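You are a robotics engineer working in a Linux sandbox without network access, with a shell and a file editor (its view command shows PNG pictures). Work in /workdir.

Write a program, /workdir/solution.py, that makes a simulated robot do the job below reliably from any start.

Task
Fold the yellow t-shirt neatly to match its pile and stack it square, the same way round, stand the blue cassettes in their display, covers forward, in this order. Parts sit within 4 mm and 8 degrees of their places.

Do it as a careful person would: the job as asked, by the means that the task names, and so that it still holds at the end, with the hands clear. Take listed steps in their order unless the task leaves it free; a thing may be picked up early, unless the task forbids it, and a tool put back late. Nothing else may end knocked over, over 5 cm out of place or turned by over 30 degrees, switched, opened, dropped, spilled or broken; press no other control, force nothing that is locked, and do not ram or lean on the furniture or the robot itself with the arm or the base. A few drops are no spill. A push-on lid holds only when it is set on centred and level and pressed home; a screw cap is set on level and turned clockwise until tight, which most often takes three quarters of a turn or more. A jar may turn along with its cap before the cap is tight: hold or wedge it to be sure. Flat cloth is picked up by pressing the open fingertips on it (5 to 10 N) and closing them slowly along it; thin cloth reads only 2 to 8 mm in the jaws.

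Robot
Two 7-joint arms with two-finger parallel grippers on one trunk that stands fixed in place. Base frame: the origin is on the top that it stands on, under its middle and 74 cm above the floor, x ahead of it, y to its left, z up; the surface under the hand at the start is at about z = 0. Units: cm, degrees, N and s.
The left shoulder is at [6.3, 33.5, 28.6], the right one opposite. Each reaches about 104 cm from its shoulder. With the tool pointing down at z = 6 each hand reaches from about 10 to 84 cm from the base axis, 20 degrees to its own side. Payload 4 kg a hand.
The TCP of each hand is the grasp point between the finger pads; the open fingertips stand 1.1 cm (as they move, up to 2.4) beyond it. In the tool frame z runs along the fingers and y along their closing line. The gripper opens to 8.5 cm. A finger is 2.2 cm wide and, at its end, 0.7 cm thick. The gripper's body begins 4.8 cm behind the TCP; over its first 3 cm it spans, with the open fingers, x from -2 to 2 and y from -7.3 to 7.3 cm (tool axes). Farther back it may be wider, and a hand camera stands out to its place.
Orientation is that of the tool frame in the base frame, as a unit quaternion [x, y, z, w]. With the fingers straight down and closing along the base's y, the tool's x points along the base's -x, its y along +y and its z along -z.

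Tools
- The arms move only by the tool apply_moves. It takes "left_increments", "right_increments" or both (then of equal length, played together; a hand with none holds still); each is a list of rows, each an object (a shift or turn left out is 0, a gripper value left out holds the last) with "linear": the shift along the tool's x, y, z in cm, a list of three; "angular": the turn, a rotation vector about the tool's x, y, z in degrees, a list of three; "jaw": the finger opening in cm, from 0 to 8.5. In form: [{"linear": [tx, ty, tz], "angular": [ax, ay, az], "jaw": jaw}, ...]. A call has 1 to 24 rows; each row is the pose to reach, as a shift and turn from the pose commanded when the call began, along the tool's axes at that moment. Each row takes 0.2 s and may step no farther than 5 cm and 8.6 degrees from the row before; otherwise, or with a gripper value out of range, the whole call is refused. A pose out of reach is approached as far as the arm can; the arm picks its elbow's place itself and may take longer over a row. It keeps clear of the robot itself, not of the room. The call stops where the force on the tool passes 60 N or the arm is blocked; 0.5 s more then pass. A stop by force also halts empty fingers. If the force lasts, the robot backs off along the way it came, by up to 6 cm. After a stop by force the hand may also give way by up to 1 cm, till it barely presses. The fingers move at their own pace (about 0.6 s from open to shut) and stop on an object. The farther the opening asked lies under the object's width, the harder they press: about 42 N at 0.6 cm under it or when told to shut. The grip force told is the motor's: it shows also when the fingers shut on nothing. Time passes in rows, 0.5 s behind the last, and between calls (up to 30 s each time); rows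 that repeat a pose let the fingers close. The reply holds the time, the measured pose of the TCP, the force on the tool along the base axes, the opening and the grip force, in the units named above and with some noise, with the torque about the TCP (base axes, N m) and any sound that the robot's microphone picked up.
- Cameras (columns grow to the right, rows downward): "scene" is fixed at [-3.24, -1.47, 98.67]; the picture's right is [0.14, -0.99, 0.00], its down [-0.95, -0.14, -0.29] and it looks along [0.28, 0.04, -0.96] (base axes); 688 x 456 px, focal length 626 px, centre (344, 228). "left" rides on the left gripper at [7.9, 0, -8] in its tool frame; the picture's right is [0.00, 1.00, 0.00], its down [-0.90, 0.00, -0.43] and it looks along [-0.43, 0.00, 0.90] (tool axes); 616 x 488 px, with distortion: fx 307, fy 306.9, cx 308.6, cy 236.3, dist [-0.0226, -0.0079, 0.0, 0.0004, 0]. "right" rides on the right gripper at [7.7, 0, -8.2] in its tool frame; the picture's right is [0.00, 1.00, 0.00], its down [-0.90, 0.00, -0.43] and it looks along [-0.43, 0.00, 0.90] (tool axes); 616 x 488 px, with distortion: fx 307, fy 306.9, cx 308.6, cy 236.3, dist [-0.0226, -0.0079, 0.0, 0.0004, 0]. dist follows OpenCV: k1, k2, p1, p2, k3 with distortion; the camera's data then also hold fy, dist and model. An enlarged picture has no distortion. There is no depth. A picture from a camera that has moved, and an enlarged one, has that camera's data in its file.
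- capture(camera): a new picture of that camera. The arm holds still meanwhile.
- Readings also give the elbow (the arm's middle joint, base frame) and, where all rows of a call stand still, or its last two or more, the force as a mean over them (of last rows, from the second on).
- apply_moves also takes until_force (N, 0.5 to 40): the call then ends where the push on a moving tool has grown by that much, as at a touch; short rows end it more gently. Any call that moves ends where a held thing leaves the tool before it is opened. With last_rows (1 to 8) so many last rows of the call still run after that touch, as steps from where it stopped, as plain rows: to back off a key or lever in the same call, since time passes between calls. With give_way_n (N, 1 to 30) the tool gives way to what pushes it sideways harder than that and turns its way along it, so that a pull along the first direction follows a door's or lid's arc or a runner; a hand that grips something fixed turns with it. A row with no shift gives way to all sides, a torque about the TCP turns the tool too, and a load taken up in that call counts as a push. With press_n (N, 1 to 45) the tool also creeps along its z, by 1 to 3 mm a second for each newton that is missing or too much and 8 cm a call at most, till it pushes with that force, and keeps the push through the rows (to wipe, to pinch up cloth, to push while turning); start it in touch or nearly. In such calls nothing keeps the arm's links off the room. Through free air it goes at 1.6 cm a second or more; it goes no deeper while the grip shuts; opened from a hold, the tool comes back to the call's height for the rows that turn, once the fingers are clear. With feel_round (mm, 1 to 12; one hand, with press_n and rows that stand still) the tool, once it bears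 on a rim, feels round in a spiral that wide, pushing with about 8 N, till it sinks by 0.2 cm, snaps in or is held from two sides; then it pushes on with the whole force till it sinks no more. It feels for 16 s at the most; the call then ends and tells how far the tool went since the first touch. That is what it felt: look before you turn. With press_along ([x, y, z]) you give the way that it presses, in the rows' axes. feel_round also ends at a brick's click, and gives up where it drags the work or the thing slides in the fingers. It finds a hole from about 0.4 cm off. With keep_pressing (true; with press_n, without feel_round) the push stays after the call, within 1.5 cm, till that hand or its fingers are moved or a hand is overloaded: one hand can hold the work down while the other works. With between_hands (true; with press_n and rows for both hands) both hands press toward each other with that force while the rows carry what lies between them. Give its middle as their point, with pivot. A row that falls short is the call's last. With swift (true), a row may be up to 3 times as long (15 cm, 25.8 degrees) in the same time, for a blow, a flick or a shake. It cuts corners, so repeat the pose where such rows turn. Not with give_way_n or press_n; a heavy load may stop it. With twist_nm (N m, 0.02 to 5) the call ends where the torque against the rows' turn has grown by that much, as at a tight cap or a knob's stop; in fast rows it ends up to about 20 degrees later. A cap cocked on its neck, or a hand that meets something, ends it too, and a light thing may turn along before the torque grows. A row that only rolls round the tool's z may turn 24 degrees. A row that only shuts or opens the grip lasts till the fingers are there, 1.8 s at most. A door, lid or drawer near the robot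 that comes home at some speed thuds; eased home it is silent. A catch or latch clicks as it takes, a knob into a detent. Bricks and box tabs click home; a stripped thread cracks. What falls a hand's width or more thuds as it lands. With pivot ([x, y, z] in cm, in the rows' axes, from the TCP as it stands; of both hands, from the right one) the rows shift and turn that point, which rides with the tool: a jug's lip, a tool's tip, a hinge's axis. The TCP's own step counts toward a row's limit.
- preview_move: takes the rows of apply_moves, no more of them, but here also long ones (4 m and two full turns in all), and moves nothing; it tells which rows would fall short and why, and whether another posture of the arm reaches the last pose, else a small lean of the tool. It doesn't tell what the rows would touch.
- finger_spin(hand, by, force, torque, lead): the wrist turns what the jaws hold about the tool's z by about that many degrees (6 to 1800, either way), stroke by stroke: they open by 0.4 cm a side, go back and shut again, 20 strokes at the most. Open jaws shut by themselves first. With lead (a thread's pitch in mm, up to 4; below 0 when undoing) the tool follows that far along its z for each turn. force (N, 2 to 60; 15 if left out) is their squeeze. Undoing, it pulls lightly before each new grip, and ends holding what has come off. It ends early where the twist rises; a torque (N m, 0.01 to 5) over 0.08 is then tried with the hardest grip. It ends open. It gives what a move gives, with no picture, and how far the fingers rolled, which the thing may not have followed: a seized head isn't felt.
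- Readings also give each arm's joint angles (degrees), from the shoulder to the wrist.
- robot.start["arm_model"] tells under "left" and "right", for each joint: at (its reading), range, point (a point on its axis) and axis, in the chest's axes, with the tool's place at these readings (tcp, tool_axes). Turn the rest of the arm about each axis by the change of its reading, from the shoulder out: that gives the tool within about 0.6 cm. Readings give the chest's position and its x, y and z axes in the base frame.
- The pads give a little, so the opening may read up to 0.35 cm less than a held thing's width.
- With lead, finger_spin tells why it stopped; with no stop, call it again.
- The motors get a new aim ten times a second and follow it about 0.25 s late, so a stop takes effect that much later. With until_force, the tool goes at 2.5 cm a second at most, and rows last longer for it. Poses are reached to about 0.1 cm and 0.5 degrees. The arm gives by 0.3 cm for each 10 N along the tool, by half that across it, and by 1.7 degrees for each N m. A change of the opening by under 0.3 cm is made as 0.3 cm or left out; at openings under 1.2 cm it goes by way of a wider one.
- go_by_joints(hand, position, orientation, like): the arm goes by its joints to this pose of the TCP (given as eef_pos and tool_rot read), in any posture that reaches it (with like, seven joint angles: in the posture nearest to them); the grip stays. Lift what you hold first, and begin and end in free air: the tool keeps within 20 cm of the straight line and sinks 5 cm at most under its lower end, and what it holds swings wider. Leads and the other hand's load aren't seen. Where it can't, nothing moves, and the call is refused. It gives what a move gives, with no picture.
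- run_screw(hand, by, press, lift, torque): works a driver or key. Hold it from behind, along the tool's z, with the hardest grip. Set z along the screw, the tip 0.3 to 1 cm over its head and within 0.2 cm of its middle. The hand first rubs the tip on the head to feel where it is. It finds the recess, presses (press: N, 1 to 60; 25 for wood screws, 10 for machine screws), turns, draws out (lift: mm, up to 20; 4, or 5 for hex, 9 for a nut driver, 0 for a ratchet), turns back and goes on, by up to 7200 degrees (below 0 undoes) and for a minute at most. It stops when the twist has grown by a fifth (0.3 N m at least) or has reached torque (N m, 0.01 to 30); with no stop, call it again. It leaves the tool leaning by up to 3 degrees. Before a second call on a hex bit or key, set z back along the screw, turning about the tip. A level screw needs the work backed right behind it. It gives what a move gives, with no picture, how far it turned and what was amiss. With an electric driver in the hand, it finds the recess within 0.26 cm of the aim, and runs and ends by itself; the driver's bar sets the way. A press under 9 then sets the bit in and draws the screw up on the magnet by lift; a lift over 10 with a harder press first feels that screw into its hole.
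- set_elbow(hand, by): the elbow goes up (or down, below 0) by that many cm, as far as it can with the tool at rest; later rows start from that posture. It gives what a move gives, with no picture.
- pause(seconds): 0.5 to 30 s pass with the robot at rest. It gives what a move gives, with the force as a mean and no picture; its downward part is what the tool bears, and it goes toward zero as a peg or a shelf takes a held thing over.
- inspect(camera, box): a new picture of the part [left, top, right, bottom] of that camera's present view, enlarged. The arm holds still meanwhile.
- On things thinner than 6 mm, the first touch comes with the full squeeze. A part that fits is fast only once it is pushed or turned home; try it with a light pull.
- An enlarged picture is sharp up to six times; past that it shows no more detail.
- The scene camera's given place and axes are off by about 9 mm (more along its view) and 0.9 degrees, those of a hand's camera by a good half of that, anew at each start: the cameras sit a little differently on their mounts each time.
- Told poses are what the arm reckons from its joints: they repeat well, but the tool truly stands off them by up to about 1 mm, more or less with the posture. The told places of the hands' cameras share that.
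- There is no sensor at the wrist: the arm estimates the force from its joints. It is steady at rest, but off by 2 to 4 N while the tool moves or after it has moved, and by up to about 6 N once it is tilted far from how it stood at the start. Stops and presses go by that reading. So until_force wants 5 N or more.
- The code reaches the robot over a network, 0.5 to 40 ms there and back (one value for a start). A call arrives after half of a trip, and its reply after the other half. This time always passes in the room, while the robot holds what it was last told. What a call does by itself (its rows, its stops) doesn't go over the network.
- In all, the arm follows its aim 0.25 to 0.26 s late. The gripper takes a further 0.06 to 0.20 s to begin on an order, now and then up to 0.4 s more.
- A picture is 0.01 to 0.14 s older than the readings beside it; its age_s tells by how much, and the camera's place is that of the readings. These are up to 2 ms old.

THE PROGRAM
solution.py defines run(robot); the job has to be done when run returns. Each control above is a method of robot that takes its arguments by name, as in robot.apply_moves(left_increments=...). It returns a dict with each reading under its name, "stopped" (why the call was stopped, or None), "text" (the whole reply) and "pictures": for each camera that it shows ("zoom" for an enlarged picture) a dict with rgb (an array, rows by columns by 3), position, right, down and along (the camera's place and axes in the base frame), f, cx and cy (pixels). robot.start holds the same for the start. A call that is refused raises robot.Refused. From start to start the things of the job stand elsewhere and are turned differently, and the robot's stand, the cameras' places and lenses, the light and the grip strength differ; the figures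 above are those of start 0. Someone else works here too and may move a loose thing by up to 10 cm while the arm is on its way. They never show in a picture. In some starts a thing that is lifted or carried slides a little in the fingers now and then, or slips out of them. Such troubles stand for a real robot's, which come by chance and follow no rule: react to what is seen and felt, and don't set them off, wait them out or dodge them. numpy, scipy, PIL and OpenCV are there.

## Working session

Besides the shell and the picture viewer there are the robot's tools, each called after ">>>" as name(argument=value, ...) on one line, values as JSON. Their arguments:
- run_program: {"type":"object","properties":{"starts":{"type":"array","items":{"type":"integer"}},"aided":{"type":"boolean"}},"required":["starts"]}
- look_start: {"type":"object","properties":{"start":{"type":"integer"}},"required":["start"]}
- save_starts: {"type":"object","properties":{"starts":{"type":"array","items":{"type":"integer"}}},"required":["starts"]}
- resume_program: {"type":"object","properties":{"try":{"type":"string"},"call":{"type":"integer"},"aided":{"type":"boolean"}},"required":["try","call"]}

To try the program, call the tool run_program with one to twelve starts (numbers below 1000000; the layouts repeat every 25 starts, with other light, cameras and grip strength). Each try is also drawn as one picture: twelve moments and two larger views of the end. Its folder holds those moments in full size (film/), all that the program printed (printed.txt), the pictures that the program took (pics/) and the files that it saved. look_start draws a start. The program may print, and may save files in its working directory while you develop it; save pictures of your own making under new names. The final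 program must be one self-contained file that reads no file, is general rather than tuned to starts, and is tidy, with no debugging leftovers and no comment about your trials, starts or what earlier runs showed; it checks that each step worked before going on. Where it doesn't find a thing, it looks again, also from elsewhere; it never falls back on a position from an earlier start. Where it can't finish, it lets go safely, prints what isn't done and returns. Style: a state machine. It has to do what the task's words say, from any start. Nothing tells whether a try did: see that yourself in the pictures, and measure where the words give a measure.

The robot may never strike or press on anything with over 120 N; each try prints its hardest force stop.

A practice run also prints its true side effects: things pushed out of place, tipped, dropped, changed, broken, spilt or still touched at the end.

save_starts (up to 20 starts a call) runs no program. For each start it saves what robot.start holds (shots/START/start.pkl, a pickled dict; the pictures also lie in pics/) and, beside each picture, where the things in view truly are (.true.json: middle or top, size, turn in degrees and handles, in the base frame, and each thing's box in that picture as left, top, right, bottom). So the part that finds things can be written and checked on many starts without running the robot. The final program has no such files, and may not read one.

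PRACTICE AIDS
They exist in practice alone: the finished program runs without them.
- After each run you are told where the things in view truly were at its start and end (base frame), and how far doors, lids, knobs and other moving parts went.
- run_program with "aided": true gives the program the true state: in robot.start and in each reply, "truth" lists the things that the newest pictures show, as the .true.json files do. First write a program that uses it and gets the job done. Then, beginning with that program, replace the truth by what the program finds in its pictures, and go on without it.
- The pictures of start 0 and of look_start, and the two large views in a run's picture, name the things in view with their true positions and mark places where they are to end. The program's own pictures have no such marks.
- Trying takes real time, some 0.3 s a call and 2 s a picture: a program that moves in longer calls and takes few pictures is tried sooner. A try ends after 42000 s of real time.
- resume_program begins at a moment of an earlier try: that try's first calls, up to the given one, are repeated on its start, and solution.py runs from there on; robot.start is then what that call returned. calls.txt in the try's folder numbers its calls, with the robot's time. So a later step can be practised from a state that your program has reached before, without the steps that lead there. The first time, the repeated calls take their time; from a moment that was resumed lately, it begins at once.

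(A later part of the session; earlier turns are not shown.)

```bash
cd /workdir; cat dev/t22.py dev/mock.py dev/lib2.py dev/vs.py dev/t23.py; diff dev/job1_017.py dev/job1.py | head -150
```

```text
exec(open('/workdir/dev/lib2.py').read()+''.join(open('/workdir/dev/'+f).read() for f in('job0.py','job1.py','job2.py')))
from mock import Mock
V=dict(turn=(20,13.5),inset=2.4)
def job():
    m=Mock(0,False); J=Job(m); J.arms.repost('right',PARKED); J.arms.repost('left',pose((30,10),32,-30)); views(J); m.bad=[]; m.n=0; return m,J
def rep(name,m):
    print(name,'t%.0f'%m.t,[(n,'%.1f'%w[0],w[1],'%.1f'%e[0]) for n,w,e in m.bad]); m.bad=[]; m.n=0; m.t=0
def views(J):
    J.withdraw()
    for v in SHIRT_VIEWS[:2]: J.look(*v)
def cp(self,goals):
    self.pinch(goals,2,8.4); return 4.2
Job.cross_pinch=cp
if __name__=='__main__':
    C=lambda x,y,o:Corner(np.array([x,y],float),o,80,0)
    for stretched,first,second in ((False,C(25,7,-120),C(45,32,80)),(False,C(15,15,170),C(44,30,80)),(False,C(48,33,40),C(44,30,80)),(False,C(25,38,100),C(44,30,80)),(False,C(45,-5,-60),C(44,30,80)),
                                   (True,C(25,7,-120),C(48,34,60)),(True,C(41,3,-80),C(23,38,120)),(True,C(20,12,-100),C(48,34,60))):
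        m,J=job(); J.visits['open_shirt']=2; J.stretched=stretched; J.ends=[np.array([23.,38]),np.array([48.,34])]
        see_cloth=lambda *a:1; q=[first,second]; lowest_corner=lambda *a:q.pop(0); some_corners=lambda c:[second]
        J.see_shirt=lambda a:[J.look(*v) for v in SHIRT_VIEWS]
        J.open_shirt(); rep(f'open {stretched} {first.place}',m); J.stretch_shirt(); views(J); rep('   stretch',m)
    m,J=job(); J.panel=Panel(frame([11,11.5,0],10),31,0,0); J.fold_first_side(); views(J); rep('fold1',m)
    m,J=job(); J.panel=Panel(frame([33.7,37,0],-90),24,44.5,0); J.fold_second_side(); views(J); rep(f'fold2',m)
    for c in ((26,56,77),(33,57,90),(26,53,114)):
        m,J=job(); pile=Panel(frame([*c[:2],0],c[2]+90)@frame([-11.4,0,0]),18.9,22.9,0)
        J.see_pile=lambda h:J.look((*c[:2],h),48,0); find_packet=lambda c:pile
        J.panel=Panel(frame([30.5,37,0],-90),17.5,44.5,0); J.stack_shirt(); rep(f"stack {c}",m); J.withdraw(); J.look((*c[:2],5),48,0); J.unstack_shirt(); views(J); rep(f"  unstack {c}",m)
    J.clear_hands(); rep('clear',m)
"""Kinematic stand-in for the robot: follows rows by IK, reports joint limits and clearances."""
import sys; sys.path.insert(0,'/workdir/dev')
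import numpy as np, pickle
from scipy.spatial.transform import Rotation as Rot
from kin import Arm
def seg(a,b,r,n=8): return [(a+(b-a)*k/(n-1),r) for k in range(n)]
class Mock:
    class Refused(Exception): pass
    def __init__(s,start=0,verbose=True):
        s.start=pickle.load(open(f'/workdir/shots/{start}/start.pkl','rb'))
        s.arm={h:Arm(h,s.start) for h in('left','right')}; s.q={h:a.at.copy() for h,a in s.arm.items()}
        s.cmd={h:s.arm[h].fk(s.q[h])[:2] for h in s.arm}; s.jaw={h:8.5 for h in s.arm}; s.t=0; s.verbose=verbose; s.n=0; s.bad=[]
    def parts(s,h):
        p,R,P,A=s.arm[h].fk(s.q[h]); T=lambda x,y,z:p+R@np.array([x,y,z]); w=1.5+s.jaw[h]*0.55
        d={'base':seg(P[1]*[1,1,0],P[1],4.7),'upper':seg(P[1],P[3],4.6,12),'fore':seg(P[3],P[5],4.3,10),'wrist':seg(P[5],T(0,0,-11),4.2),
           'vision':seg(T(6,-3,-17),T(6,3,-17),2.5,3),'cam':seg(T(8.3,-1,-9.5),T(8.3,1,-9.5),2.6,2),
           'body':seg(T(0,-w,-6),T(0,w,-6),2.0,4),'fing':seg(T(0,-s.jaw[h]/2-.4,1),T(0,-s.jaw[h]/2-.8,-4),1,3)+seg(T(0,s.jaw[h]/2+.4,1),T(0,s.jaw[h]/2+.8,-4),1,3)}
        return {k:(np.array([c for c,_ in v]),v[0][1]) for k,v in d.items()}
    def clear(s):
        L,R=s.parts('left'),s.parts('right'); out=[]
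        D=lambda a,b:np.linalg.norm(a[0][:,None]-b[0][None],axis=2).min()-a[1]-b[1]
        for a in L:
            for b in R: out.append((D(L[a],R[b]),'L.%s-R.%s'%(a,b)))
        pole=(np.array([[-7,0,z] for z in range(0,80,3)],float),3.0); foot=(np.array([[x,0,z] for x in(-4,0,1) for z in(2,6,9)],float),5.0)
        for n,X in(('L',L),('R',R)):
            for a in('wrist','vision','cam','body','fing'):
                out+=[(D(X[a],X['base']),f'{n}.{a}-base'),(D(X[a],X['upper']),f'{n}.{a}-upper'),(D(X[a],foot),f'{n}.{a}-post')]
                if a!='fing':
                    out.append(((X[a][0][:,2].min()-X[a][1])+(0 if X[a][0][:,0].min()<53 else 50),f'{n}.{a}-table'))
            for a in X: out.append((D(X[a],pole),f'{n}.{a}-pole'))
            if getattr(s,'boxes',None):
                for a in('vision','cam','body','fing'):
                    for nm,(lo,hi) in s.boxes.items():
                        out.append((np.linalg.norm(X[a][0]-np.clip(X[a][0],lo,hi),axis=1).min()-X[a][1],f'{n}.{a}-{nm}'))
        return min(out)
    def reply(s):
        r={'t':round(s.t,1),'stopped':None,'text':'','pictures':{}}
        for h in s.arm:
            p,R=s.cmd[h]; r[h+'_eef_pos']=p.tolist(); r[h+'_tool_rot']=Rot.from_matrix(R).as_quat().tolist(); r[h+'_ft_force']=[0,0,0]
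            r[h+'_grip_width']=max(s.jaw[h],0.4); r[h+'_finger_force']=0; r[h+'_joint angles']=s.q[h].round().tolist()
        return r
    def apply_moves(s,left_increments=None,right_increments=None,**kw):
        rows={h:v for h,v in(('left',left_increments),('right',right_increments)) if v}; c0=dict(s.cmd); n=len(next(iter(rows.values()))); s.n+=1
        assert n<=24 and all(len(v)==n for v in rows.values())
        worst=(99,''); err=(0,'')
        for i in range(n):
            for h,v in rows.items():
                p0,R0=c0[h]; p=p0+R0@np.array(v[i]['linear']); R=R0@Rot.from_rotvec(v[i]['angular'],degrees=True).as_matrix()
                st=np.linalg.norm(p-s.cmd[h][0]); tu=np.degrees(Rot.from_matrix(R@s.cmd[h][1].T).magnitude())
                if not kw.get('swift') and (st>5 or tu>8.6): raise s.Refused(f'{h} row {i} step {st} turn {tu}')
                s.cmd[h]=(p,R); s.jaw[h]=v[i].get('jaw',s.jaw[h]); s.q[h],e=s.arm[h].ik(p,R,s.q[h]); err=max(err,(e,h))
            worst=min(worst,s.clear())
        s.t+=0.2*n+0.5
        if worst[0]<1.5 or err[0]>0.1: s.bad.append((s.n,worst,err))
        if s.verbose: print('  call %d t %.1f rows %d clear %.1f %s'%(s.n,s.t,n,*worst),'IK ERR %.1f %s'%err if err[0]>0.1 else '',*[f'{h[0]}{s.cmd[h][0].round().astype(int).tolist()} q{s.q[h].round().astype(int).tolist()}' for h in rows])
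        return s.reply()
    def go_by_joints(s,hand,position,orientation,like):
        R=Rot.from_quat(orientation).as_matrix(); s.q[hand],e=s.arm[hand].ik(position,R,like,200); s.cmd[hand]=(np.array(position),R); s.t+=5
        if s.verbose: print('  joints',hand,s.q[hand].round(),round(e,2))
        return s.reply()
    def capture(s,camera):
        r=s.reply(); r['pictures']={camera:dict(s.start['pictures'][camera])}; return r
    def pause(s,seconds): s.t+=seconds; r=s.reply(); return r
import pickle,time,glob,re,sys
def note(*a): pass
exec(''.join(open('/workdir/dev/'+f).read() for f in ('core.py','cam.py','tape.py','cloth.py')))
np.set_printoptions(precision=2,suppress=True,linewidth=190)
def load(f):
    d,tr,mount,hands=pickle.load(open(f,'rb')); return Picture(d,mount),tr,hand_frame(hands['left'])
def true_stand(tr):
    st=[t for t in tr if 'stand' in t['name']]
    return frame([*st[0]['centre'][:2],0],st[0]['yaw']-90) if st else None
def draw(pics,middle,half,cloth,marks=(),name='',cell=0.125):
    rgb=0; seen=0
    for p in pics:
        v=p.view(p.rgb,frame(middle),half,cell); c=p.view(p.clear,frame(middle),half,cell)[...,None]
        rgb=np.where(seen,rgb,v); seen=np.where(seen,seen,c)
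    im=np.ascontiguousarray(np.where(seen,rgb,rgb//2)[:,:,::-1].astype(np.uint8))
    px=lambda q:tuple(((np.asarray(q)[:2]-middle[:2])/cell+np.array(im.shape[:2])//2).round().astype(int)[::-1].tolist())
    for x in range(-10,70,10):
        cv2.putText(im,str(x),(0,px((x,0))[1]+4),0,0.35,(255,255,255))
        for y in range(-40,80,10): cv2.drawMarker(im,px((x,y)),(255,255,255),0,4)
    for y in range(-40,80,10): cv2.putText(im,str(y),(px((0,y))[0]-8,10),0,0.35,(255,255,255))
    if cloth is not None:
        for q in cloth.outline: cv2.circle(im,px(q),0,(255,0,255))
        for q in cloth.printed: cv2.circle(im,px(q),0,(255,0,0))
    for m in marks:
        m=np.array(m)
        if m.ndim==1: cv2.circle(im,px(m),3,(0,0,255),-1)
        else: cv2.polylines(im,[np.array([px(q) for q in m])],False,(255,255,0))
    cv2.putText(im,name,(4,im.shape[0]-5),0,0.42,(0,0,255)); return im
def grid(ims,cols):
    H=max(i.shape[0] for i in ims); W=max(i.shape[1] for i in ims); rows=-(-len(ims)//cols)
    M=np.zeros((rows*H,cols*W,3),np.uint8)
    for k,im in enumerate(ims): M[k//cols*H:k//cols*H+im.shape[0],k%cols*W:k%cols*W+im.shape[1]]=im
    cv2.imwrite('/workdir/dev/v.png',M)
def box(P): return [on(P.frame,x,y*P.width/2) for x,y in((0,1),(P.length,1),(P.length,-1),(0,-1),(0,1))]
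# vs.py cols cell run_dir:first:last ...: ortho mosaics of the survey pictures (hem corners red, cuffs blue)
from lib2 import *
cols=int(sys.argv[1]); cell=float(sys.argv[2]); ims=[]
for arg in sys.argv[3:]:
    d,lo,hi=arg.split(':'); groups=[]
    for f in sorted(glob.glob('../runs/'+d+'/*.pkl'),key=lambda f:int(f.split('/')[-1].split('_')[0])):
        n=f.split('/')[-1][:-4]; k=int(n.split('_')[0]); st=n.split('_',1)[1]
        if not int(lo)<=k<=int(hi) or st not in('survey_shirt','survey_strip'): continue
        p,tr,h=load(f)
        if abs(h[0,3]-29.2)<1.5 or not groups: groups.append([d[-2:]+' '+n[:3],[p],tr])
        else: groups[-1][1].append(p)
    for n,ps,tr in groups:
        sh=[t for t in tr or [] if 'kids' in t['name']]; mid=np.array([32,16,0.4])
        im=draw(ps,mid,(25,29),None,[],n,cell=cell)
        for i,c in enumerate(sh[0]['own_corners'] if sh else []):
            cv2.circle(im,tuple(((np.array(c[:2])-mid[:2])/cell+np.array(im.shape[:2])//2).round().astype(int)[::-1].tolist()),3,(0,0,255) if i<2 else (255,0,0),-1)
        ims.append(im)
grid(ims,cols)
from lib2 import *
run=sys.argv[1]; ims=[]
for s in sys.argv[2:]:
    fs=sorted(glob.glob(f'../runs/{run}_start{s}/*survey_strip.pkl'))
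    st=sorted(glob.glob(f'../runs/{run}_start{s}/*survey_stack.pkl'))
    logs=open(f'../runs/{run}_start{s}/log.txt').read()
    seq=re.findall(r'STATE (\w+)|pic (\w+)',logs); pics=[]; 
    k=[i for i,(a,b) in enumerate(seq) if a=='stack_shirt']
    if k:
        n=[b for a,b in seq[:k[0]] if b][-1]; p,tr,h=load(f'../runs/{run}_start{s}/{n}.pkl')
        c=[t for t in tr if 'kids' in t['name']][0]
        a=draw([p],np.array([c['centre'][0],15,0.6]),(13,24),None,[q[:2] for q in c['own_corners']],s,cell=0.16)
    else: a=np.zeros((163,301,3),np.uint8)
    b=np.zeros((163,163,3),np.uint8)
    if st:
        p,tr,h=load(st[-1]); P=[t for t in tr if 'folded' in t['name'] and t['centre'][2]>3]; c=[t for t in tr if 'kids' in t['name']][0]
        if P:
            F=frame([*P[0]['centre'][:2],6.3],P[0]['yaw']-90); b=np.ascontiguousarray(p.view(p.rgb,F,(14.6,14.6),0.18)[:,:,::-1])
            px=lambda x,y:(int(round(81+y/0.18)),int(round(81+x/0.18)))
            cv2.rectangle(b,px(-11.45,-9.45),px(11.45,9.45),(255,0,0))
            for q in c['own_corners']: cv2.circle(b,px(*local(F,q[:2])),2,(0,0,255),-1)
            print(s,'corners',local(F,np.array(c['corners'])[:,:2]).round(1).tolist(),'z',[q[2] for q in c['own_corners']],'neck',local(F,c['neck'][:2]).round(1),'top',c['top_z'])
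    ims.append(np.hstack([a[:163],b[:163]]))
grid(ims,3)
13c13
<     def pinch(self, goals, over=1.5):
---
>     def pinch(self, goals, over=1.5, opening=4):
17c17
<                    for hand, goal in goals.items()}, jaw=4)
---
>                    for hand, goal in goals.items()}, jaw=opening)
20,21c20
<             self.arms.play({hand: [(self.arms.at[hand], jaw) for jaw in [None] * 7 + [2.9, 1.8, 0.8, 0, 0]] for hand in empty},
<                            press_n=force)
---
>             self.gather(empty, opening, force)
25c24
<             self.arms.play({hand: [(up(goals[hand], over), 4)] * 3 for hand in empty})
---
>             self.arms.play({hand: [(up(goals[hand], over), opening)] * 3 for hand in empty})
28a28,31
>     def gather(self, hands, opening, force):
>         jaws = [None] * 7 + list(np.arange(opening - 1.1, 0.5, -1.05)) + [0, 0]
>         self.arms.play({hand: [(self.arms.at[hand], jaw) for jaw in jaws] for hand in hands}, press_n=force)
> 
48a52,57
>     def trailing(self, hand, height):
>         """The stops at which one hand lets the shirt hang free, and then trails it out with its lowest corner last."""
>         at = self.arms.at[hand]
>         return [{hand: stop} for stop in (up(at, max(0, 25 - at[2])), pose((45, 32), 56, -20), pose((41, 8), 32, -35),
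>                                           pose((38, 0), height, -50))]
> 
50,54c59,61
<         """Lets the shirt hang from one hand and trails it out on the table."""
<         at, cam = self.arms.at[hand], -20 if hand == "left" else 60
<         way = [up(at, max(0, 50 - at[2])), pose((42, 26), 52, cam), pose((38, 22), 36, cam), pose((30, 0), 4, cam)]
<         self.ends, self.survey = None, self.survey_shirt
<         self.lay(*({hand: stop} for stop in way))
---
>         self.ends, self.stretched, self.survey = [], False, self.survey_shirt
>         self.lay(*self.trailing(hand, 4))
>         self.ends = [self.arms.at[hand][:2]]
86c93
<         """After a trouble: puts down what is still held, and looks again."""
---
>         """After a trouble: lays down what is still held, and looks again."""
88c95
<         for hand in HANDS:
---
>         for hand, aside in (("right", PARKED), ("left", ASIDE)):
92c99
<                 self.arms.go({hand: [up(at, max(0, 20 - at[2])), WAITING if hand == "right" else pose((36, 50), 40, 0)]})
---
>                 self.arms.go({hand: [up(at, max(0, 20 - at[2])), aside]})
124,134c131,155
<         """Takes the shirt by two far corners, stretches it and lays it down. Held by its cuffs, it bares its hem."""
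<         first, second = sorted(far_corners(see_cloth(self.pictures, *WORK_AREA), self.ends), key=lambda c: c.place[1])
<         loyalty = 0.5 * (self.ends is not None)
<         self.ends, self.spreadings = None, 0
<         cam = nearest_turn(first.outward, -40, 180) if first.place[1] > 0 else nearest_turn(first.outward, 90, 180)
<         self.left(ASIDE)
<         self.pinch({"right": pose(first.place - 1.7 * unit(first.outward), 0, cam)})
<         self.carry({"right": pose(first.place, 4, cam)}, {"right": pose((38, 0), 9, -50)}, step=3.5)
<         second = max(corners(self.see_shirt(WORK_AREA)), default=second, key=lambda corner: (
<             spread_from(corner, self.arms.at["right"][:2]) - loyalty * norm(corner.place - second.place)))
<         self.pinch({"left": pose(second.place - 1.7 * unit(second.outward), 0, -22)})
---
>         """Takes the shirt by two far corners: in a fresh heap those farthest apart; after a full stretch the one that hung
>         lowest and the end farther from it; otherwise one corner, and then the one that hangs lowest from it."""
>         cloth, fresh = see_cloth(self.pictures, *WORK_AREA), self.visits["open_shirt"] == 1
>         if cloth is None:
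>             raise Trouble("the t-shirt is out of reach")
>         first = min(far_pair(cloth), key=lambda corner: corner.place[1]) if fresh else lowest_corner(cloth, self.ends)
>         ends, stretched = self.ends, self.stretched
>         self.ends, self.stretched, self.spreadings = [], False, 0
>         note('open', fresh, stretched, first.place, ends)
>         cam = nearest_turn(first.outward, -20 if first.place[1] > 0 else 90, 180)
>         grips = {"right": pose(first.place - 1.7 * unit(first.outward), 0, cam)}
>         if stretched:
>             end = max(ends, key=lambda place: norm(place - first.place))
>             second = min(some_corners(cloth), key=lambda corner: norm(corner.place - end) + 0.03 * corner.angle)
>         else:
>             self.left(ASIDE)
>             self.pinch(grips)
>             drag = [{"right": pose(first.place, 4, cam)}, {"right": pose((38, 0), 9, -50)}]
>             self.carry(*(drag if fresh else self.trailing("right", 9)), step=3.5)
>             second, grips = lowest_corner(self.see_shirt(WORK_AREA), [self.arms.at["right"][:2]]), {}
>         self.pinch(grips | {"left": pose(second.place - 1.7 * unit(second.outward), 0, -22)})
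>         return self.stretch_shirt
> 
>     def stretch_shirt(self):
>         """Stretches the shirt between the hands and lays it down. Held by its cuffs, it bares its hem."""
137c158
<                    both(middle, line, np.clip(self.half_span() + 2, 14, 22), 32, cams))
---
>                    both(middle, line, np.clip(self.half_span() + 2, 14, 20), 32, cams))
140a162
>         note('span', 2 * self.half_span())
142c164,165
<                  for way, span, z in ((8, half, 25), (18, half - 1.5, 16), (26, 19, 8), (30, 16, 2.5))]
---
>                  for way, span, z in ((8, half, 25), (18, half - 1.5, 16), (26, 19, 8))]
>         stops.append(both((36, 35.8), 170, min(half, 12.5), 2.5, cams))
144c167
<         self.ends = [stop[:2] for stop in stops[-1].values()]
---
>         self.ends, self.stretched = [stop[:2] for stop in stops[-1].values()], half > 20.5
159c182
<         self.ends, self.spreadings = None, self.spreadings + 1
---
>         self.ends, self.stretched, self.spreadings = [], False, self.spreadings + 1
172c195
<         fold = self.panel.frame @ frame([1.6, V['line1'], 0])
---
>         fold = self.panel.frame @ frame([1.6, -8.2, 0])
179d201
<         end, lean = V['end1']
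181c203
<                    for x, slack, z, lean in ((46, 0, 16, 0), (38, 0, 11, 0), (end + 4, 0, 4, 0.7 * lean), (end, 0.3, 0.8, lean))),
---
>                    for x, slack, z, lean in ((46, 0, 16, 0), (38, 0, 11, 0), (27.3, 0, 4, 20), (23.3, 0.3, 0.8, 28))),
200,201c222,223
<         half, cams = 18.2, (-180, 0)
<         fold = self.panel.frame @ frame([1.6 + half, V['line2'] - self.panel.width / 2, 0])
---
>         half, cams = 19.3, (-180, 0)
>         fold = self.panel.frame @ frame([1.6 + half, FOLDED_WIDTH - 0.6 - self.panel.width / 2, 0])
204c226
<         end, tilt = V['end2']
---
>         far, high = V['turn']
206c228
<             (-4, 0, 7, 0), (-13, 0, 12.5, 0), (-11, 0, 11.5, 0), (-5, 0, 5, 0.7 * tilt), (end, 0.3, 1, tilt))),
---
>             (-4, 0, 7, 0), (-13, 0, high - 0.5, 0), (-far, 0, high, 0), (-12, 0, 11.5, 0), (-5, 0, 5, 20), (0.3, 0.3, 1, 28))),
214c236
<         half, cams, inward = self.panel.width / 2 - V['inset'], (-180, -180), (0, 22)
---
>         half, cams, inward = max(6.4, self.panel.width / 2 - V['inset']), (-180, -180), (0, 22)
217c239
<         self.pinch(both(on(cross, 0, 0), line, half, 0, cams, inward=(0, 17)), over=2)
---
>         held = self.cross_pinch(both(on(cross, 0, 0), line, half, 0, cams, inward=(0, 17)))
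224c246,247
<             (23, 21, -27), (12, 11.5, -3), (4, 4.4, 20), (1.2, 1.7, 30))), step=3, onward=V['brush'] * away)
---
>             (23.3, FOLDED_LENGTH + 1 - held, -27), (held + 10.3, 11.5, -3), (held + 2.3, 4.4, 20), (held - 0.5, 1.7, 30))),
>             step=3, onward=(held + 1) * away)
236c259
<         return self.finish
---
>         return None
239a263
```

```bash
cd /workdir/dev; python3 t23.py 020 12 14 16 18 19 20 22; cp v.png v0.png; python3 vs.py 7 0.25 020_start12:0:40 020_start14:0:40 020_start16:0:40 020_start18:0:40; cp v.png v1.png
```

```text
12 corners [[12.7, -8.9], [11.1, 8.9], [-8.2, 7.9], [-5.4, -12.8]] z [6.5, 6.5, 6.3, 6.0] neck [-9.3 -3. ] top 8.6
14 corners [[11.9, -8.2], [10.6, 8.2], [-8.3, 8.0], [-7.1, -11.9]] z [6.3, 6.9, 6.8, 7.6] neck [-9.6 -2.3] top 8.7
16 corners [[11.6, 8.4], [-7.2, 10.0], [-5.8, -11.1], [13.6, -8.3]] z [6.1, 6.4, 6.1, 7.0] neck [-8.3 -3.8] top 8.8
18 corners [[11.8, -8.3], [12.7, 7.9], [-6.2, 11.3], [-7.3, -9.5]] z [6.5, 6.7, 6.1, 7.4] neck [-8.5  0.2] top 8.4
19 corners [[12.6, -8.1], [12.2, 8.3], [-6.3, 9.3], [-6.1, -10.1]] z [7.2, 6.9, 6.0, 6.2] neck [-8.2 -0.5] top 9.1
20 corners [[11.4, 8.5], [-8.5, 8.6], [-6.7, -12.0], [12.0, -8.7]] z [5.2, 6.0, 5.7, 6.1] neck [-9.1 -0.4] top 8.5
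22 corners [[11.8, -8.4], [11.6, 7.3], [-8.6, 8.0], [-6.7, -11.9]] z [7.8, 7.3, 6.3, 6.9] neck [-9.  -2.4] top 8.6
```

View /workdir/dev/v0.png

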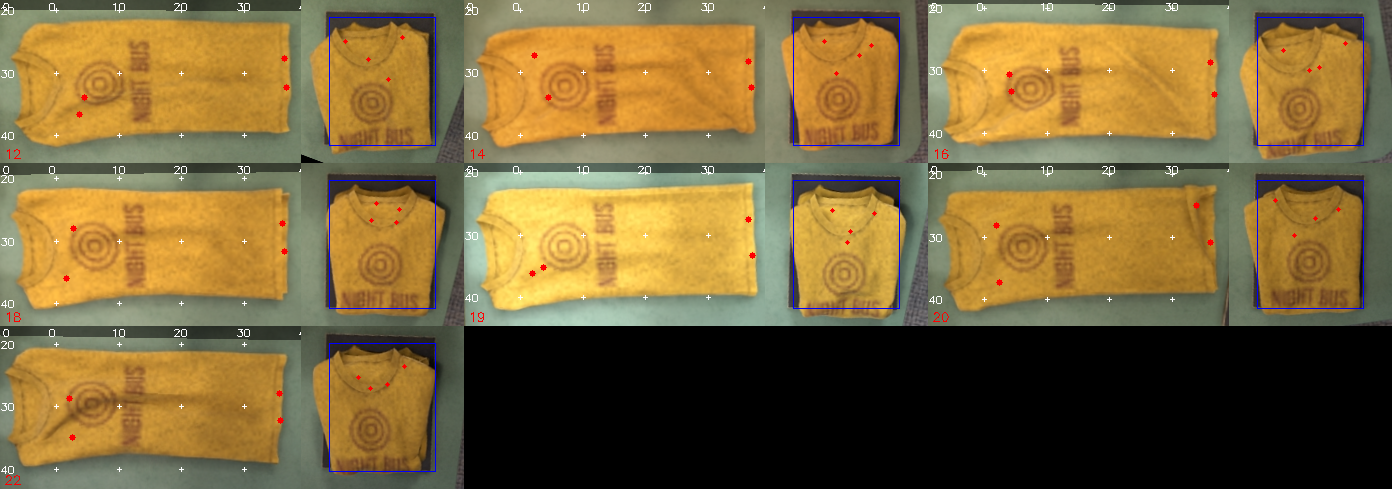

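View /workdir/dev/v1.png

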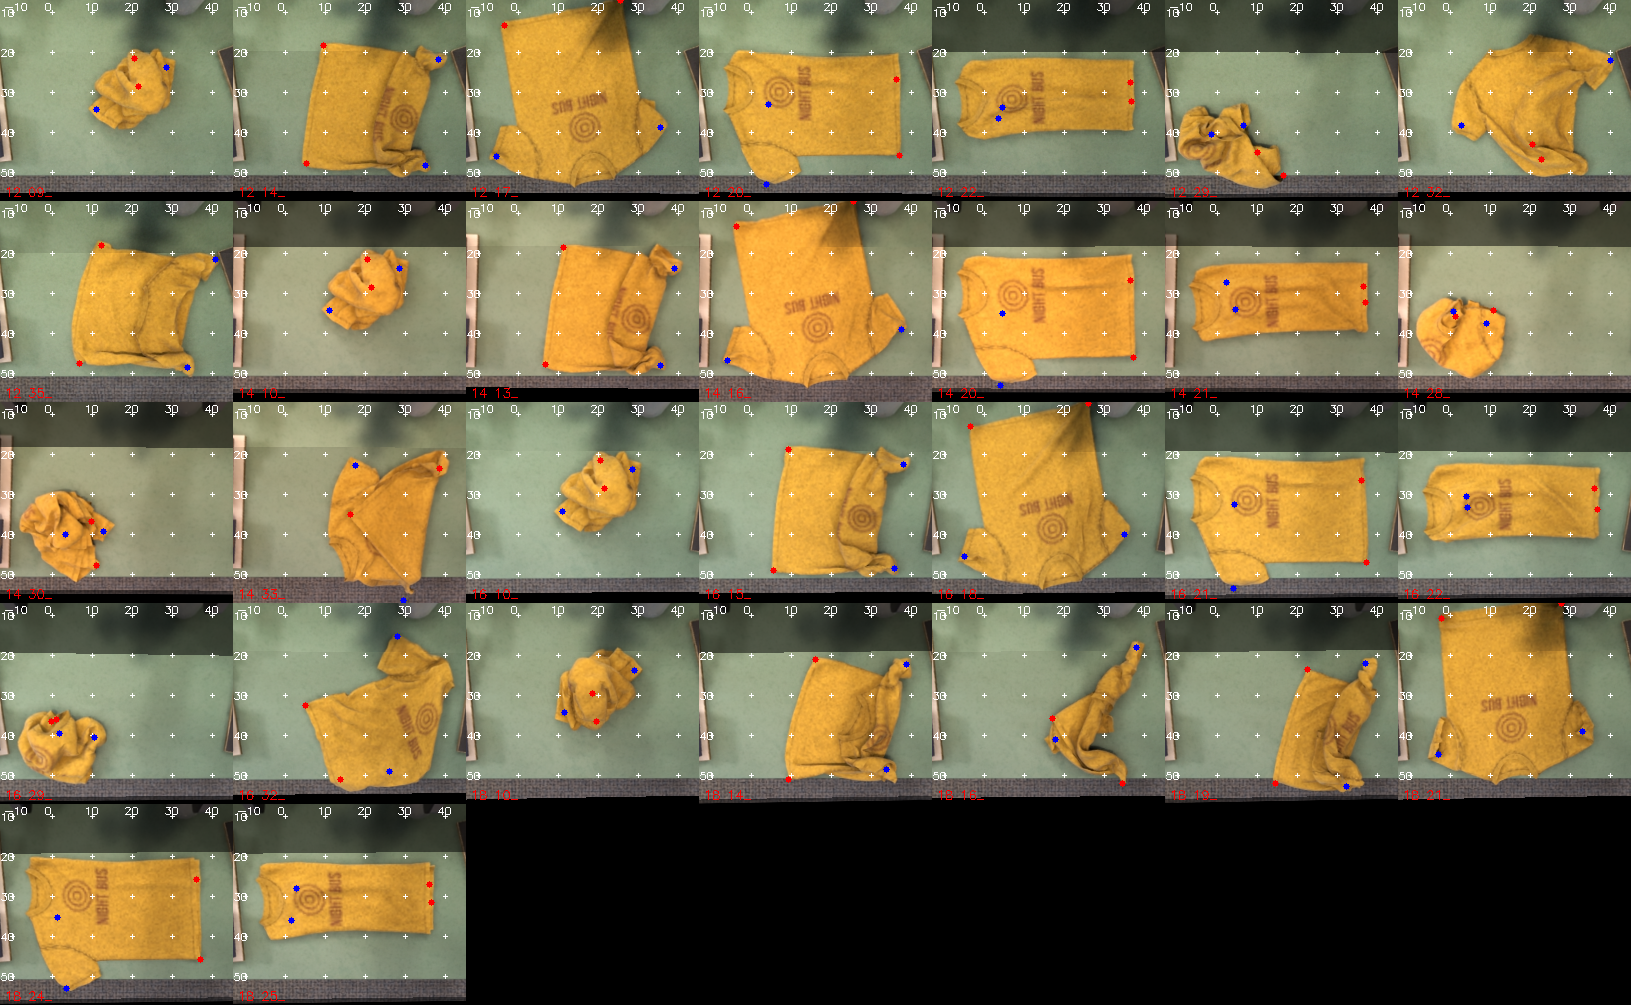

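```bash
cd /workdir/runs; for s in 12 14 16 18 19 20 22; do echo == $s $(head -1 020_start$s/log.txt | cut -c1-90); grep -B2 '^layers' 020_start$s/log.txt | sed -E 's/ e\[[^]]*\]//g; s/real [0-9]+//' | cut -c1-150; done; cat ../dev/t21.py
```

```text
== 12 V {'jaw': 6, 'force': 7, 'inset': 1.6, 'lift': 0, 'turn': (13.5, 12.5)}
  . t 203.5  l [23.2, 15.6, 0.5, -0.7, -4.1, 0.1] w0.64 r [37.2, 15.6, 0.5, -0.6, -16.7, 0.3] w0.81  
  . t 205.2  l [23.1, 15.7, 1.0, -0.7, -4.2, 0.3] w0.64 r [37.5, 15.3, 0.7, -0.7, -17.0, -0.1] w0.75  
layers 0 [0.64, 0.75]
== 14 V {'jaw': 8.4, 'force': 7, 'inset': 1.6, 'lift': 0, 'turn': (20, 13.5)}
  . t 189.8  l [24.1, 15.7, 0.4, 0.5, -2.9, 0.1] w0.68 r [37.9, 15.8, 0.6, 0.5, -17.4, -0.5] w0.64  
  . t 191.5  l [23.9, 15.8, 1.1, 0.9, -3.3, -0.1] w0.68 r [37.8, 15.9, 0.7, 1.0, -17.1, -0.0] w0.64  
layers 0 [0.68, 0.64]
== 16 V {'jaw': 6, 'force': 15, 'inset': 1.6, 'lift': 0, 'turn': (17, 14.5)}
  . t 179.7  l [23.9, 16.2, 0.4, -2.5, -2.9, -0.1] w0.85 r [38.3, 15.5, 0.6, -3.2, -16.9, 0.7] w0.68  
  . t 181.4  l [23.9, 16.3, 0.7, -3.0, -3.1, 0.3] w0.75 r [38.3, 15.5, 0.6, -2.8, -16.8, 0.6] w0.68  
layers 0 [0.75, 0.68]
== 18 V {'jaw': 8.4, 'force': 15, 'inset': 1.6, 'lift': 0, 'turn': (17, 14.5)}
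  . t 260.6  l [23.5, 15.6, 0.4, -0.8, -3.7, 0.3] w0.81 r [36.9, 15.6, 0.6, -0.8, -16.6, 0.2] w0.63  
  . t 262.3  l [23.2, 15.7, 0.8, -0.7, -4.1, 0.4] w0.75 r [36.9, 15.5, 0.7, -0.7, -17.4, 0.5] w0.63  
layers 0 [0.75, 0.63]
== 19 V {'jaw': 8.4, 'force': 15, 'inset': 2.4, 'lift': 0, 'turn': (13.5, 12.5)}
  . t 188.6  l [24.8, 15.6, 0.4, 1.4, -1.1, -0.5] w0.76 r [37.5, 16.3, 0.5, 1.6, -17.0, -0.0] w0.73  
  . t 189.5  l [24.7, 15.8, 0.7, 1.4, -1.4, 0.2] w0.73 r [37.4, 16.0, 0.6, 1.2, -17.2, -0.4] w0.73  
layers 0 [0.73, 0.73]
== 20 V {'jaw': 4, 'force': 22, 'inset': 2.4, 'lift': 0, 'turn': (20, 13.5)}
  . t 246.8  l [24.7, 15.2, 0.4, 1.4, -0.5, -0.3] w0.48 r [36.8, 15.9, 0.6, 1.4, -16.8, -0.1] w0.55  
  . t 248.5  l [24.3, 15.4, 0.6, 1.5, -1.3, 0.4] w0.48 r [36.9, 15.7, 0.7, 1.6, -17.4, -0.4] w0.53  
layers 0 [0.48, 0.53]
--
  . t 254.5  l [24.5, 15.4, 0.4, 1.4, -0.9, -0.0] w0.64 r [37.0, 15.7, 0.6, 1.5, -16.5, -0.4] w0.6  
  . t 255.4  l [24.5, 15.4, 0.6, 1.5, -1.1, -0.1] w0.64 r [37.1, 15.6, 0.6, 1.5, -17.1, -0.2] w0.55  
layers 1 [0.64, 0.55]
== 22 V {'jaw': 7, 'force': 4, 'inset': 2.0, 'lift': 0, 'turn': (20, 13.5)}
  . t 190.8  l [22.4, 14.8, 0.5, -3.1, -3.1, -0.0] w0.88 r [35.7, 14.1, 0.7, -3.4, -16.7, 0.6] w0.83  
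  . t 191.7  l [22.5, 14.7, 1.2, -2.9, -3.4, 0.3] w0.83 r [35.7, 14.0, 0.9, -2.8, -17.0, 0.9] w0.81  
layers 0 [0.83, 0.81]
exec(open('/workdir/dev/lib2.py').read())
note=lambda *a:print('   ',*a)
ims=[]
for f in sorted(glob.glob('runs/009_start*/d_first.pkl'))+sorted(glob.glob('runs/009_start[0-2]/f_flat.pkl'))+['runs/010_start2/j_fold1.pkl','runs/010_start2/k_fold2.pkl','runs/004_start0/pile.pkl']:
    d,tr=pickle.load(open(f,'rb')); p=Picture(d,np.eye(4)); p.clear[:]=1
    pile='pile' in f; mid=np.array([28,55,4.3] if pile else [30,16,0.4]); half=(24,26)
    c=see_cloth([p],mid,half,lambda q:(q[...,1]<42)|pile); print(f,c.whole); marks=[k.place for k in corners(c,3)]
    h=find_hem(c)
    if h: print('    up',face_up(c,h[0]),round(h[1],1)); marks.append([on(h[0],0,h[1]/2),on(h[0],0,-h[1]/2),on(h[0],5,0)])
    P=find_packet(c) if pile else fit_panel(c,-90,24) if 'fold' in f else fit_panel(c,heading(h[0][:2,0]),24) if 'flat' in f else None
    if P: print('    panel',difference(np.eye(4),P.frame)[[0,1,5]],np.array(P[1:])); marks.append(box(P))
    ims.append(draw([p],mid,half,c,marks,f[5:]))
grid(ims,4)
```

```bash
cd /workdir/runs; sed -E 's/ e\[[^]]*\]//g' 020_start12/log.txt | awk '/STATE survey_pile/{f=1} f' | cut -c1-170 | head -75
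```

```text
STATE survey_pile
  . t 38.0 real 111 l [22.4, 55.0, 40.1, 0.1, 7.9, -0.1] w8.53  
  pic 08_survey_pile
pile [  39.73   60.46 -159.73] [18.61 22.65  0.27]
STATE survey_shirt
  . t 41.7 real 123 l [28.1, 39.6, 40.1, 0.3, 0.1, 0.0] w4.0 r [30.1, -20.1, 24.0, 59.8, 0.2, -0.1] w3.97  
  . t 43.5 real 128 l [29.1, 16.0, 40.3, 0.2, 9.9, -0.3] w8.53  
  pic 09_survey_shirt
  . t 44.7 real 131 l [24.9, 16.0, 43.2, 0.0, -10.3, -1.4] w8.53  
  pic 10_survey_shirt
hem 6
STATE open_shirt
open True False [34.1  9.4] []
  . t 47.8 real 143 l [25.8, 55.9, 35.9, 0.2, 0.1, 0.0] w8.53  
  . t 52.7 real 160 r [34.3, 11.1, 1.5, -90.2, 0.2, -0.0] w3.97  
  . t 56.6 real 274 r [34.5, 11.3, 0.2, -90.3, 0.6, 0.7] w0.35  
  . t 58.5 real 346 r [37.9, -0.1, 8.7, -49.7, -0.6, -0.5] w0.35  
  . t 61.6 real 468 l [29.2, 16.1, 40.4, 0.3, 10.0, -0.1] w8.53  
  pic 11_open_shirt
  . t 63.5 real 563 l [24.9, 16.0, 43.1, 0.2, -10.2, -1.6] w8.53  
  pic 12_open_shirt
  . t 66.8 real 703 l [23.2, 29.0, 1.4, -21.6, -14.0, 5.2] w4.03  
  . t 70.7 real 897 l [22.9, 29.0, 0.6, -21.7, -13.7, 5.2] w0.29  
STATE stretch_shirt
  . t 73.0 real 996 l [12.3, 9.7, 31.8, -15.1, -0.2, 0.4] w0.29 r [47.7, 0.3, 32.0, -15.1, 0.2, -0.1] w0.35  
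  . t 77.0 real 1123 l [5.4, 11.6, 31.8, -15.1, 0.1, 0.1] w0.29 r [54.6, -1.5, 32.0, -14.9, -0.1, -0.1] w0.35 stopped in row 17 (right hand): the force on the tool change
span 50.856322797531526
  . t 82.3 real 1273 l [23.5, 38.0, 10.0, -9.8, -12.6, -3.3] w2.44 r [48.6, 33.5, 9.8, -10.1, 8.9, 13.4] w2.52  
STATE survey_shirt
  . t 86.7 real 1285 l [28.7, 31.1, 33.8, -5.0, -0.3, 0.1] w4.03 r [30.1, -20.0, 23.9, 59.7, 0.3, 0.2] w4.03  
  . t 88.0 real 1289 l [29.1, 16.1, 40.2, 0.0, 9.8, 0.5] w8.53  
  pic 14_survey_shirt
  . t 89.2 real 1294 l [24.9, 16.1, 43.0, -0.2, -10.6, -1.4] w8.53  
  pic 15_survey_shirt
hem 3.2
face 54.92000000000001 10.920000000000002 17.73073954704811 21.25004473792503
body False True [33.17  5.99 86.78] [31.06 33.7   1.07] 30.250289254815403
STATE spread_shirt
  . t 93.3 real 1313 l [18.4, 10.5, 1.3, -9.9, -0.3, 0.1] w4.03 r [47.2, 5.3, 1.4, 170.1, 0.2, -0.2] w4.03  
  . t 106.8 real 1690 l [18.4, 10.5, 0.2, -9.8, -0.1, 0.0] w0.32 r [47.3, 5.3, 0.2, 170.1, 0.6, 0.2] w0.43  
  . t 111.5 real 1830 l [57.6, 32.2, 21.7, -88.1, -0.0, 0.2] w0.32 r [58.5, 3.7, 21.7, 91.6, 0.0, -0.2] w0.35  
  . t 121.7 real 2135 l [6.7, 24.6, 8.0, -80.2, -33.1, 17.8] w2.61 r [11.4, -2.6, 8.2, 99.6, -26.3, -0.2] w2.49  
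STATE survey_shirt
  . t 125.0 real 2145 l [20.5, 24.1, 33.7, -39.9, -0.1, 0.0] w4.0 r [30.0, -19.9, 23.9, 60.0, -0.5, -0.1] w3.97  
  . t 127.5 real 2152 l [29.1, 16.0, 40.4, -0.2, 10.1, -0.1] w8.47  
  pic 17_survey_shirt
  . t 128.6 real 2157 l [24.8, 16.0, 43.2, -0.2, -10.3, -1.4] w8.47  
  pic 18_survey_shirt
hem 2.8
body True True [ 9.97 10.58 10.08] [31.2  43.6   0.17] 29.810065414218734
STATE fold_first_side
  . t 133.3 real 2179 l [12.8, 2.9, 1.6, 9.9, -0.1, 0.1] w4.03 r [47.9, 8.9, 1.1, 189.9, -0.2, -0.4] w3.97  
  . t 141.8 real 2467 l [12.8, 2.9, 0.2, 10.0, 0.0, -0.2] w0.49 r [48.0, 9.0, 0.2, 189.9, -0.1, 0.1] w0.32  
  . t 147.5 real 2652 l [57.1, 35.2, 19.0, -90.0, 0.1, 0.2] w0.32 r [56.9, -0.1, 18.7, 90.3, -0.2, -0.5] w0.32  
  . t 156.4 real 2940 l [20.3, 35.1, 8.3, -90.0, -28.2, 0.2] w2.52 r [20.3, 0.0, 8.2, 89.9, -28.2, -0.2] w2.52  
STATE survey_strip
  . t 159.7 real 2958 l [27.2, 29.4, 33.9, -45.0, 0.0, 0.1] w4.03 r [30.0, -20.0, 23.9, 60.1, -0.1, -0.5] w4.03  
  . t 161.5 real 2965 l [29.2, 15.7, 40.1, -0.1, 10.0, 0.3] w8.53  
  pic 20_survey_strip
  . t 162.7 real 2971 l [25.0, 15.8, 43.0, -0.2, -10.6, -0.9] w8.53  
  pic 21_survey_strip
strip [ 33.02  37.   -88.57] [24.61 43.83  0.3 ] 2.119306575026032 6.298000937011988 [24.57 -3.43]
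STATE fold_second_side
  . t 167.4 real 2993 l [37.7, 35.4, 1.4, -88.9, -0.1, 0.1] w4.09 r [38.6, -3.2, 1.4, 91.5, -0.2, -0.3] w4.03  
  . t 176.7 real 3315 l [37.9, 35.5, 0.2, -88.7, 0.4, 0.4] w0.35 r [38.5, -3.1, 0.2, 91.6, -0.2, -0.3] w0.41  
  . t 182.3 real 3472 l [40.8, 35.4, 8.0, -88.5, 9.7, -0.8] w2.55 r [41.9, -2.8, 8.1, 91.2, 27.9, 0.7] w2.49  
STATE survey_strip
  . t 184.9 real 3480 l [37.4, 29.6, 34.0, -44.2, 0.1, 0.1] w4.03 r [30.0, -20.0, 24.1, 60.3, 0.2, -0.0] w4.0  
  . t 186.9 real 3487 l [29.2, 15.9, 40.3, 0.0, 10.0, 0.3] w8.53  
  pic 22_survey_strip
strip [ 30.65  37.15 -90.72] [17.58 44.39  0.3 ] 0.21497539350853678 2.632286548451031 [24.5   1.69]
STATE stack_shirt
  . t 190.0 real 3499 l [23.0, 56.4, 40.3, 0.2, 7.9, 0.0] w8.53  
  pic 23_stack_shirt
  . t 194.2 real 3519 l [23.2, 15.6, 1.5, -0.8, -4.1, 0.0] w6.03 r [37.6, 15.4, 1.4, -0.6, -16.7, 0.1] w6.0  
```

```bash
cd /workdir/dev; ls ../runs | grep -E '^(016|017)' | tr '\n' ' '; for r in 017 020; do for d in ../runs/${r}_start*; do echo $(basename $d) $(grep -E '^strip' $d/log.txt | head -2 | sed -E 's/([0-9]\.[0-9])[0-9]+/\1/g; s/ +/ /g'); done; done; python3 t23.py 017 0 1 3 4 5 6 7 8 9 10 11 > /dev/null
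```

```text
016_start0 016_start1 016_start14 016_start17 016_start19 016_start2 016_start20 016_start3 016_start4 016_start5 016_start6 016_start7 017_start0 017_start1 017_start10 017_start11 017_start2 017_start3 017_start4 017_start5 017_start6 017_start7 017_start8 017_start9 017_start0 strip [ 33.3 36.6 -90. ] [23.6 43.4 0.4] 1.3 7.6 [24.6 -4.1] strip [ 30.8 36.8 -91.4] [15.8 44.1 0.3] 0.1 1.6 [24.4 1.2]
017_start1 strip [ 30.1 37.9 -85.7] [23.4 44.1 0.2] 1.2 8.1 [25.1 -4.0] strip [ 27.7 37.8 -88.5] [15.9 44.7 0.3] 0.2 2.1 [25.1 1.0]
017_start10 strip [ 37.3 36.9 -88.5] [23.3 43.5 0.4] 1.5 2.1 [25.1 -3.7] strip [ 34.6 36.8 -89.2] [16.3 43.9 0.4] 0.4 0.7 [24.9 1.3 ]
017_start11 strip [ 39.3 35. -91.4] [25.8 42.0 5.3] 0.9 0.4 [22.4 -3.8]
017_start2 strip [ 37.7 37.1 -87.8] [23.5 43.7 0.2] 1.9 0.9 [24.9 -4.2] strip [ 34.8 37. -90. ] [15.8 44. 0.2] 0.1 2.9 [24.6 1.7]
017_start3 strip [ 36.6 37.3 -85.6] [23.5 43.8 0.8] 2.3 1.5 [25.1 -3.8] strip [ 34.4 37.3 -88.5] [16.1 44.0 0.3 ] 0.2 3.1 [24.8 1.4 ]
017_start4 strip [ 32.7 37.1 -88.5] [23.8 43.9 0.2] 2.2 7.1 [24.1 -3.5] strip [ 30.1 37.2 -90.7] [16.2 44.5 0.1] 0.3 2.3 [24.1 2.5]
017_start5 strip [ 32.2 37.3 -87.1] [24.0 43.9 0.2] 1.5 6.0 [24.5 -3.5] strip [ 29.6 37.4 -90. ] [16.6 44.6 0.4] -0.0 1.1 [24.6 1.8]
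017_start6 strip [ 38.1 36.9 -90.7] [22.7 43.6 0.5] 1.4 2.9 [25.2 -3.6 ] strip [ 35.8 36.8 -94.2] [15.8 44.2 0.4] 0.3 2.5 [24.9 2.2]
017_start7 strip [ 37.9 36.4 -90. ] [24.4 43.8 0.2] 0.8 1.9 [25. -4.1] strip [ 34.7 36.6 -92.9 ] [15.9 44.0 0.3] 0.1 4.1 [24.9 0.5]
017_start8 strip [ 31.8 36.4 -90. ] [23. 43.2 0.6] 0.9 9.2 [23.6 -3.2] strip [ 29.0 36.8 -92.1] [16.3 44.1 1.1] 0.3 1.6 [24.0 0.4]
017_start9 strip [ 32.4 37.1 -88.5] [23.7 44.1 0.1] 1.6 7.2 [24.4 -3.8] strip [ 28.9 36.8 -89.2] [16.0 44.4 0.3 ] 0.0 1.4 [24.5 1.2]
020_start12 strip [ 33.0 37. -88.5] [24.6 43.8 0.3 ] 2.1 6.2 [24.5 -3.4] strip [ 30.6 37.1 -90.7] [17.5 44.3 0.3 ] 0.2 2.6 [24.5 1.6]
020_start13 strip [ 35.8 35.2 -92.8] [28.5 41.2 2.6] 0.3 3.1 [21.2 -2.8]
020_start14 strip [ 33. 37.3 -87.8] [25. 43.9 0.2] 1.1 5.3 [24.5 -3.3] strip [ 30.6 37.4 -89.2] [16.9 44.3 0.1] -0.0 2.1 [24.7 1.1]
020_start15
020_start16 strip [ 34.3 37.2 -90. ] [25.2 43.8 0.6] 1.1 5.5 [24.2 -2.5] strip [ 32.2 37.0 -92.8] [17.6 43.9 0.3 ] 0.0 2.6 [24.4 1.7 ]
020_start17
020_start18 strip [ 33.0 36.8 -88.5] [24.8 43.4 0.2] 1.4 6.9 [25.1 -3.6] strip [ 30.4 36.8 -90.7] [16.8 44.1 0.3 ] 0.4 2.2 [25.2 0.7]
020_start19 strip [ 33.2 37.5 -87.1] [24.4 44.2 0.4] 1.5 5.8 [24.6 -3.6 ] strip [ 30.6 37.4 -88.5] [17.4 44.3 0.1] 0.1 1.7 [24.5 2.1 ]
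020_start20 strip [ 33.1 37.0 -87.1] [24.8 43.9 0.2] 1.4 5.5 [24.7 -3.4] strip [ 30.3 36.8 -88.5] [16.8 44.1 0.3] 0.2 2.0 [25.2 0.4]
020_start21
020_start22 strip [ 32.8 35.8 -90. ] [23.8 43.6 0.6] 1.5 7.4 [24. -3.2] strip [ 30.2 36.0 -92.8] [17.1 44.4 0.4 ] 0.0 2.6 [24.9 1.0]
020_start23
```

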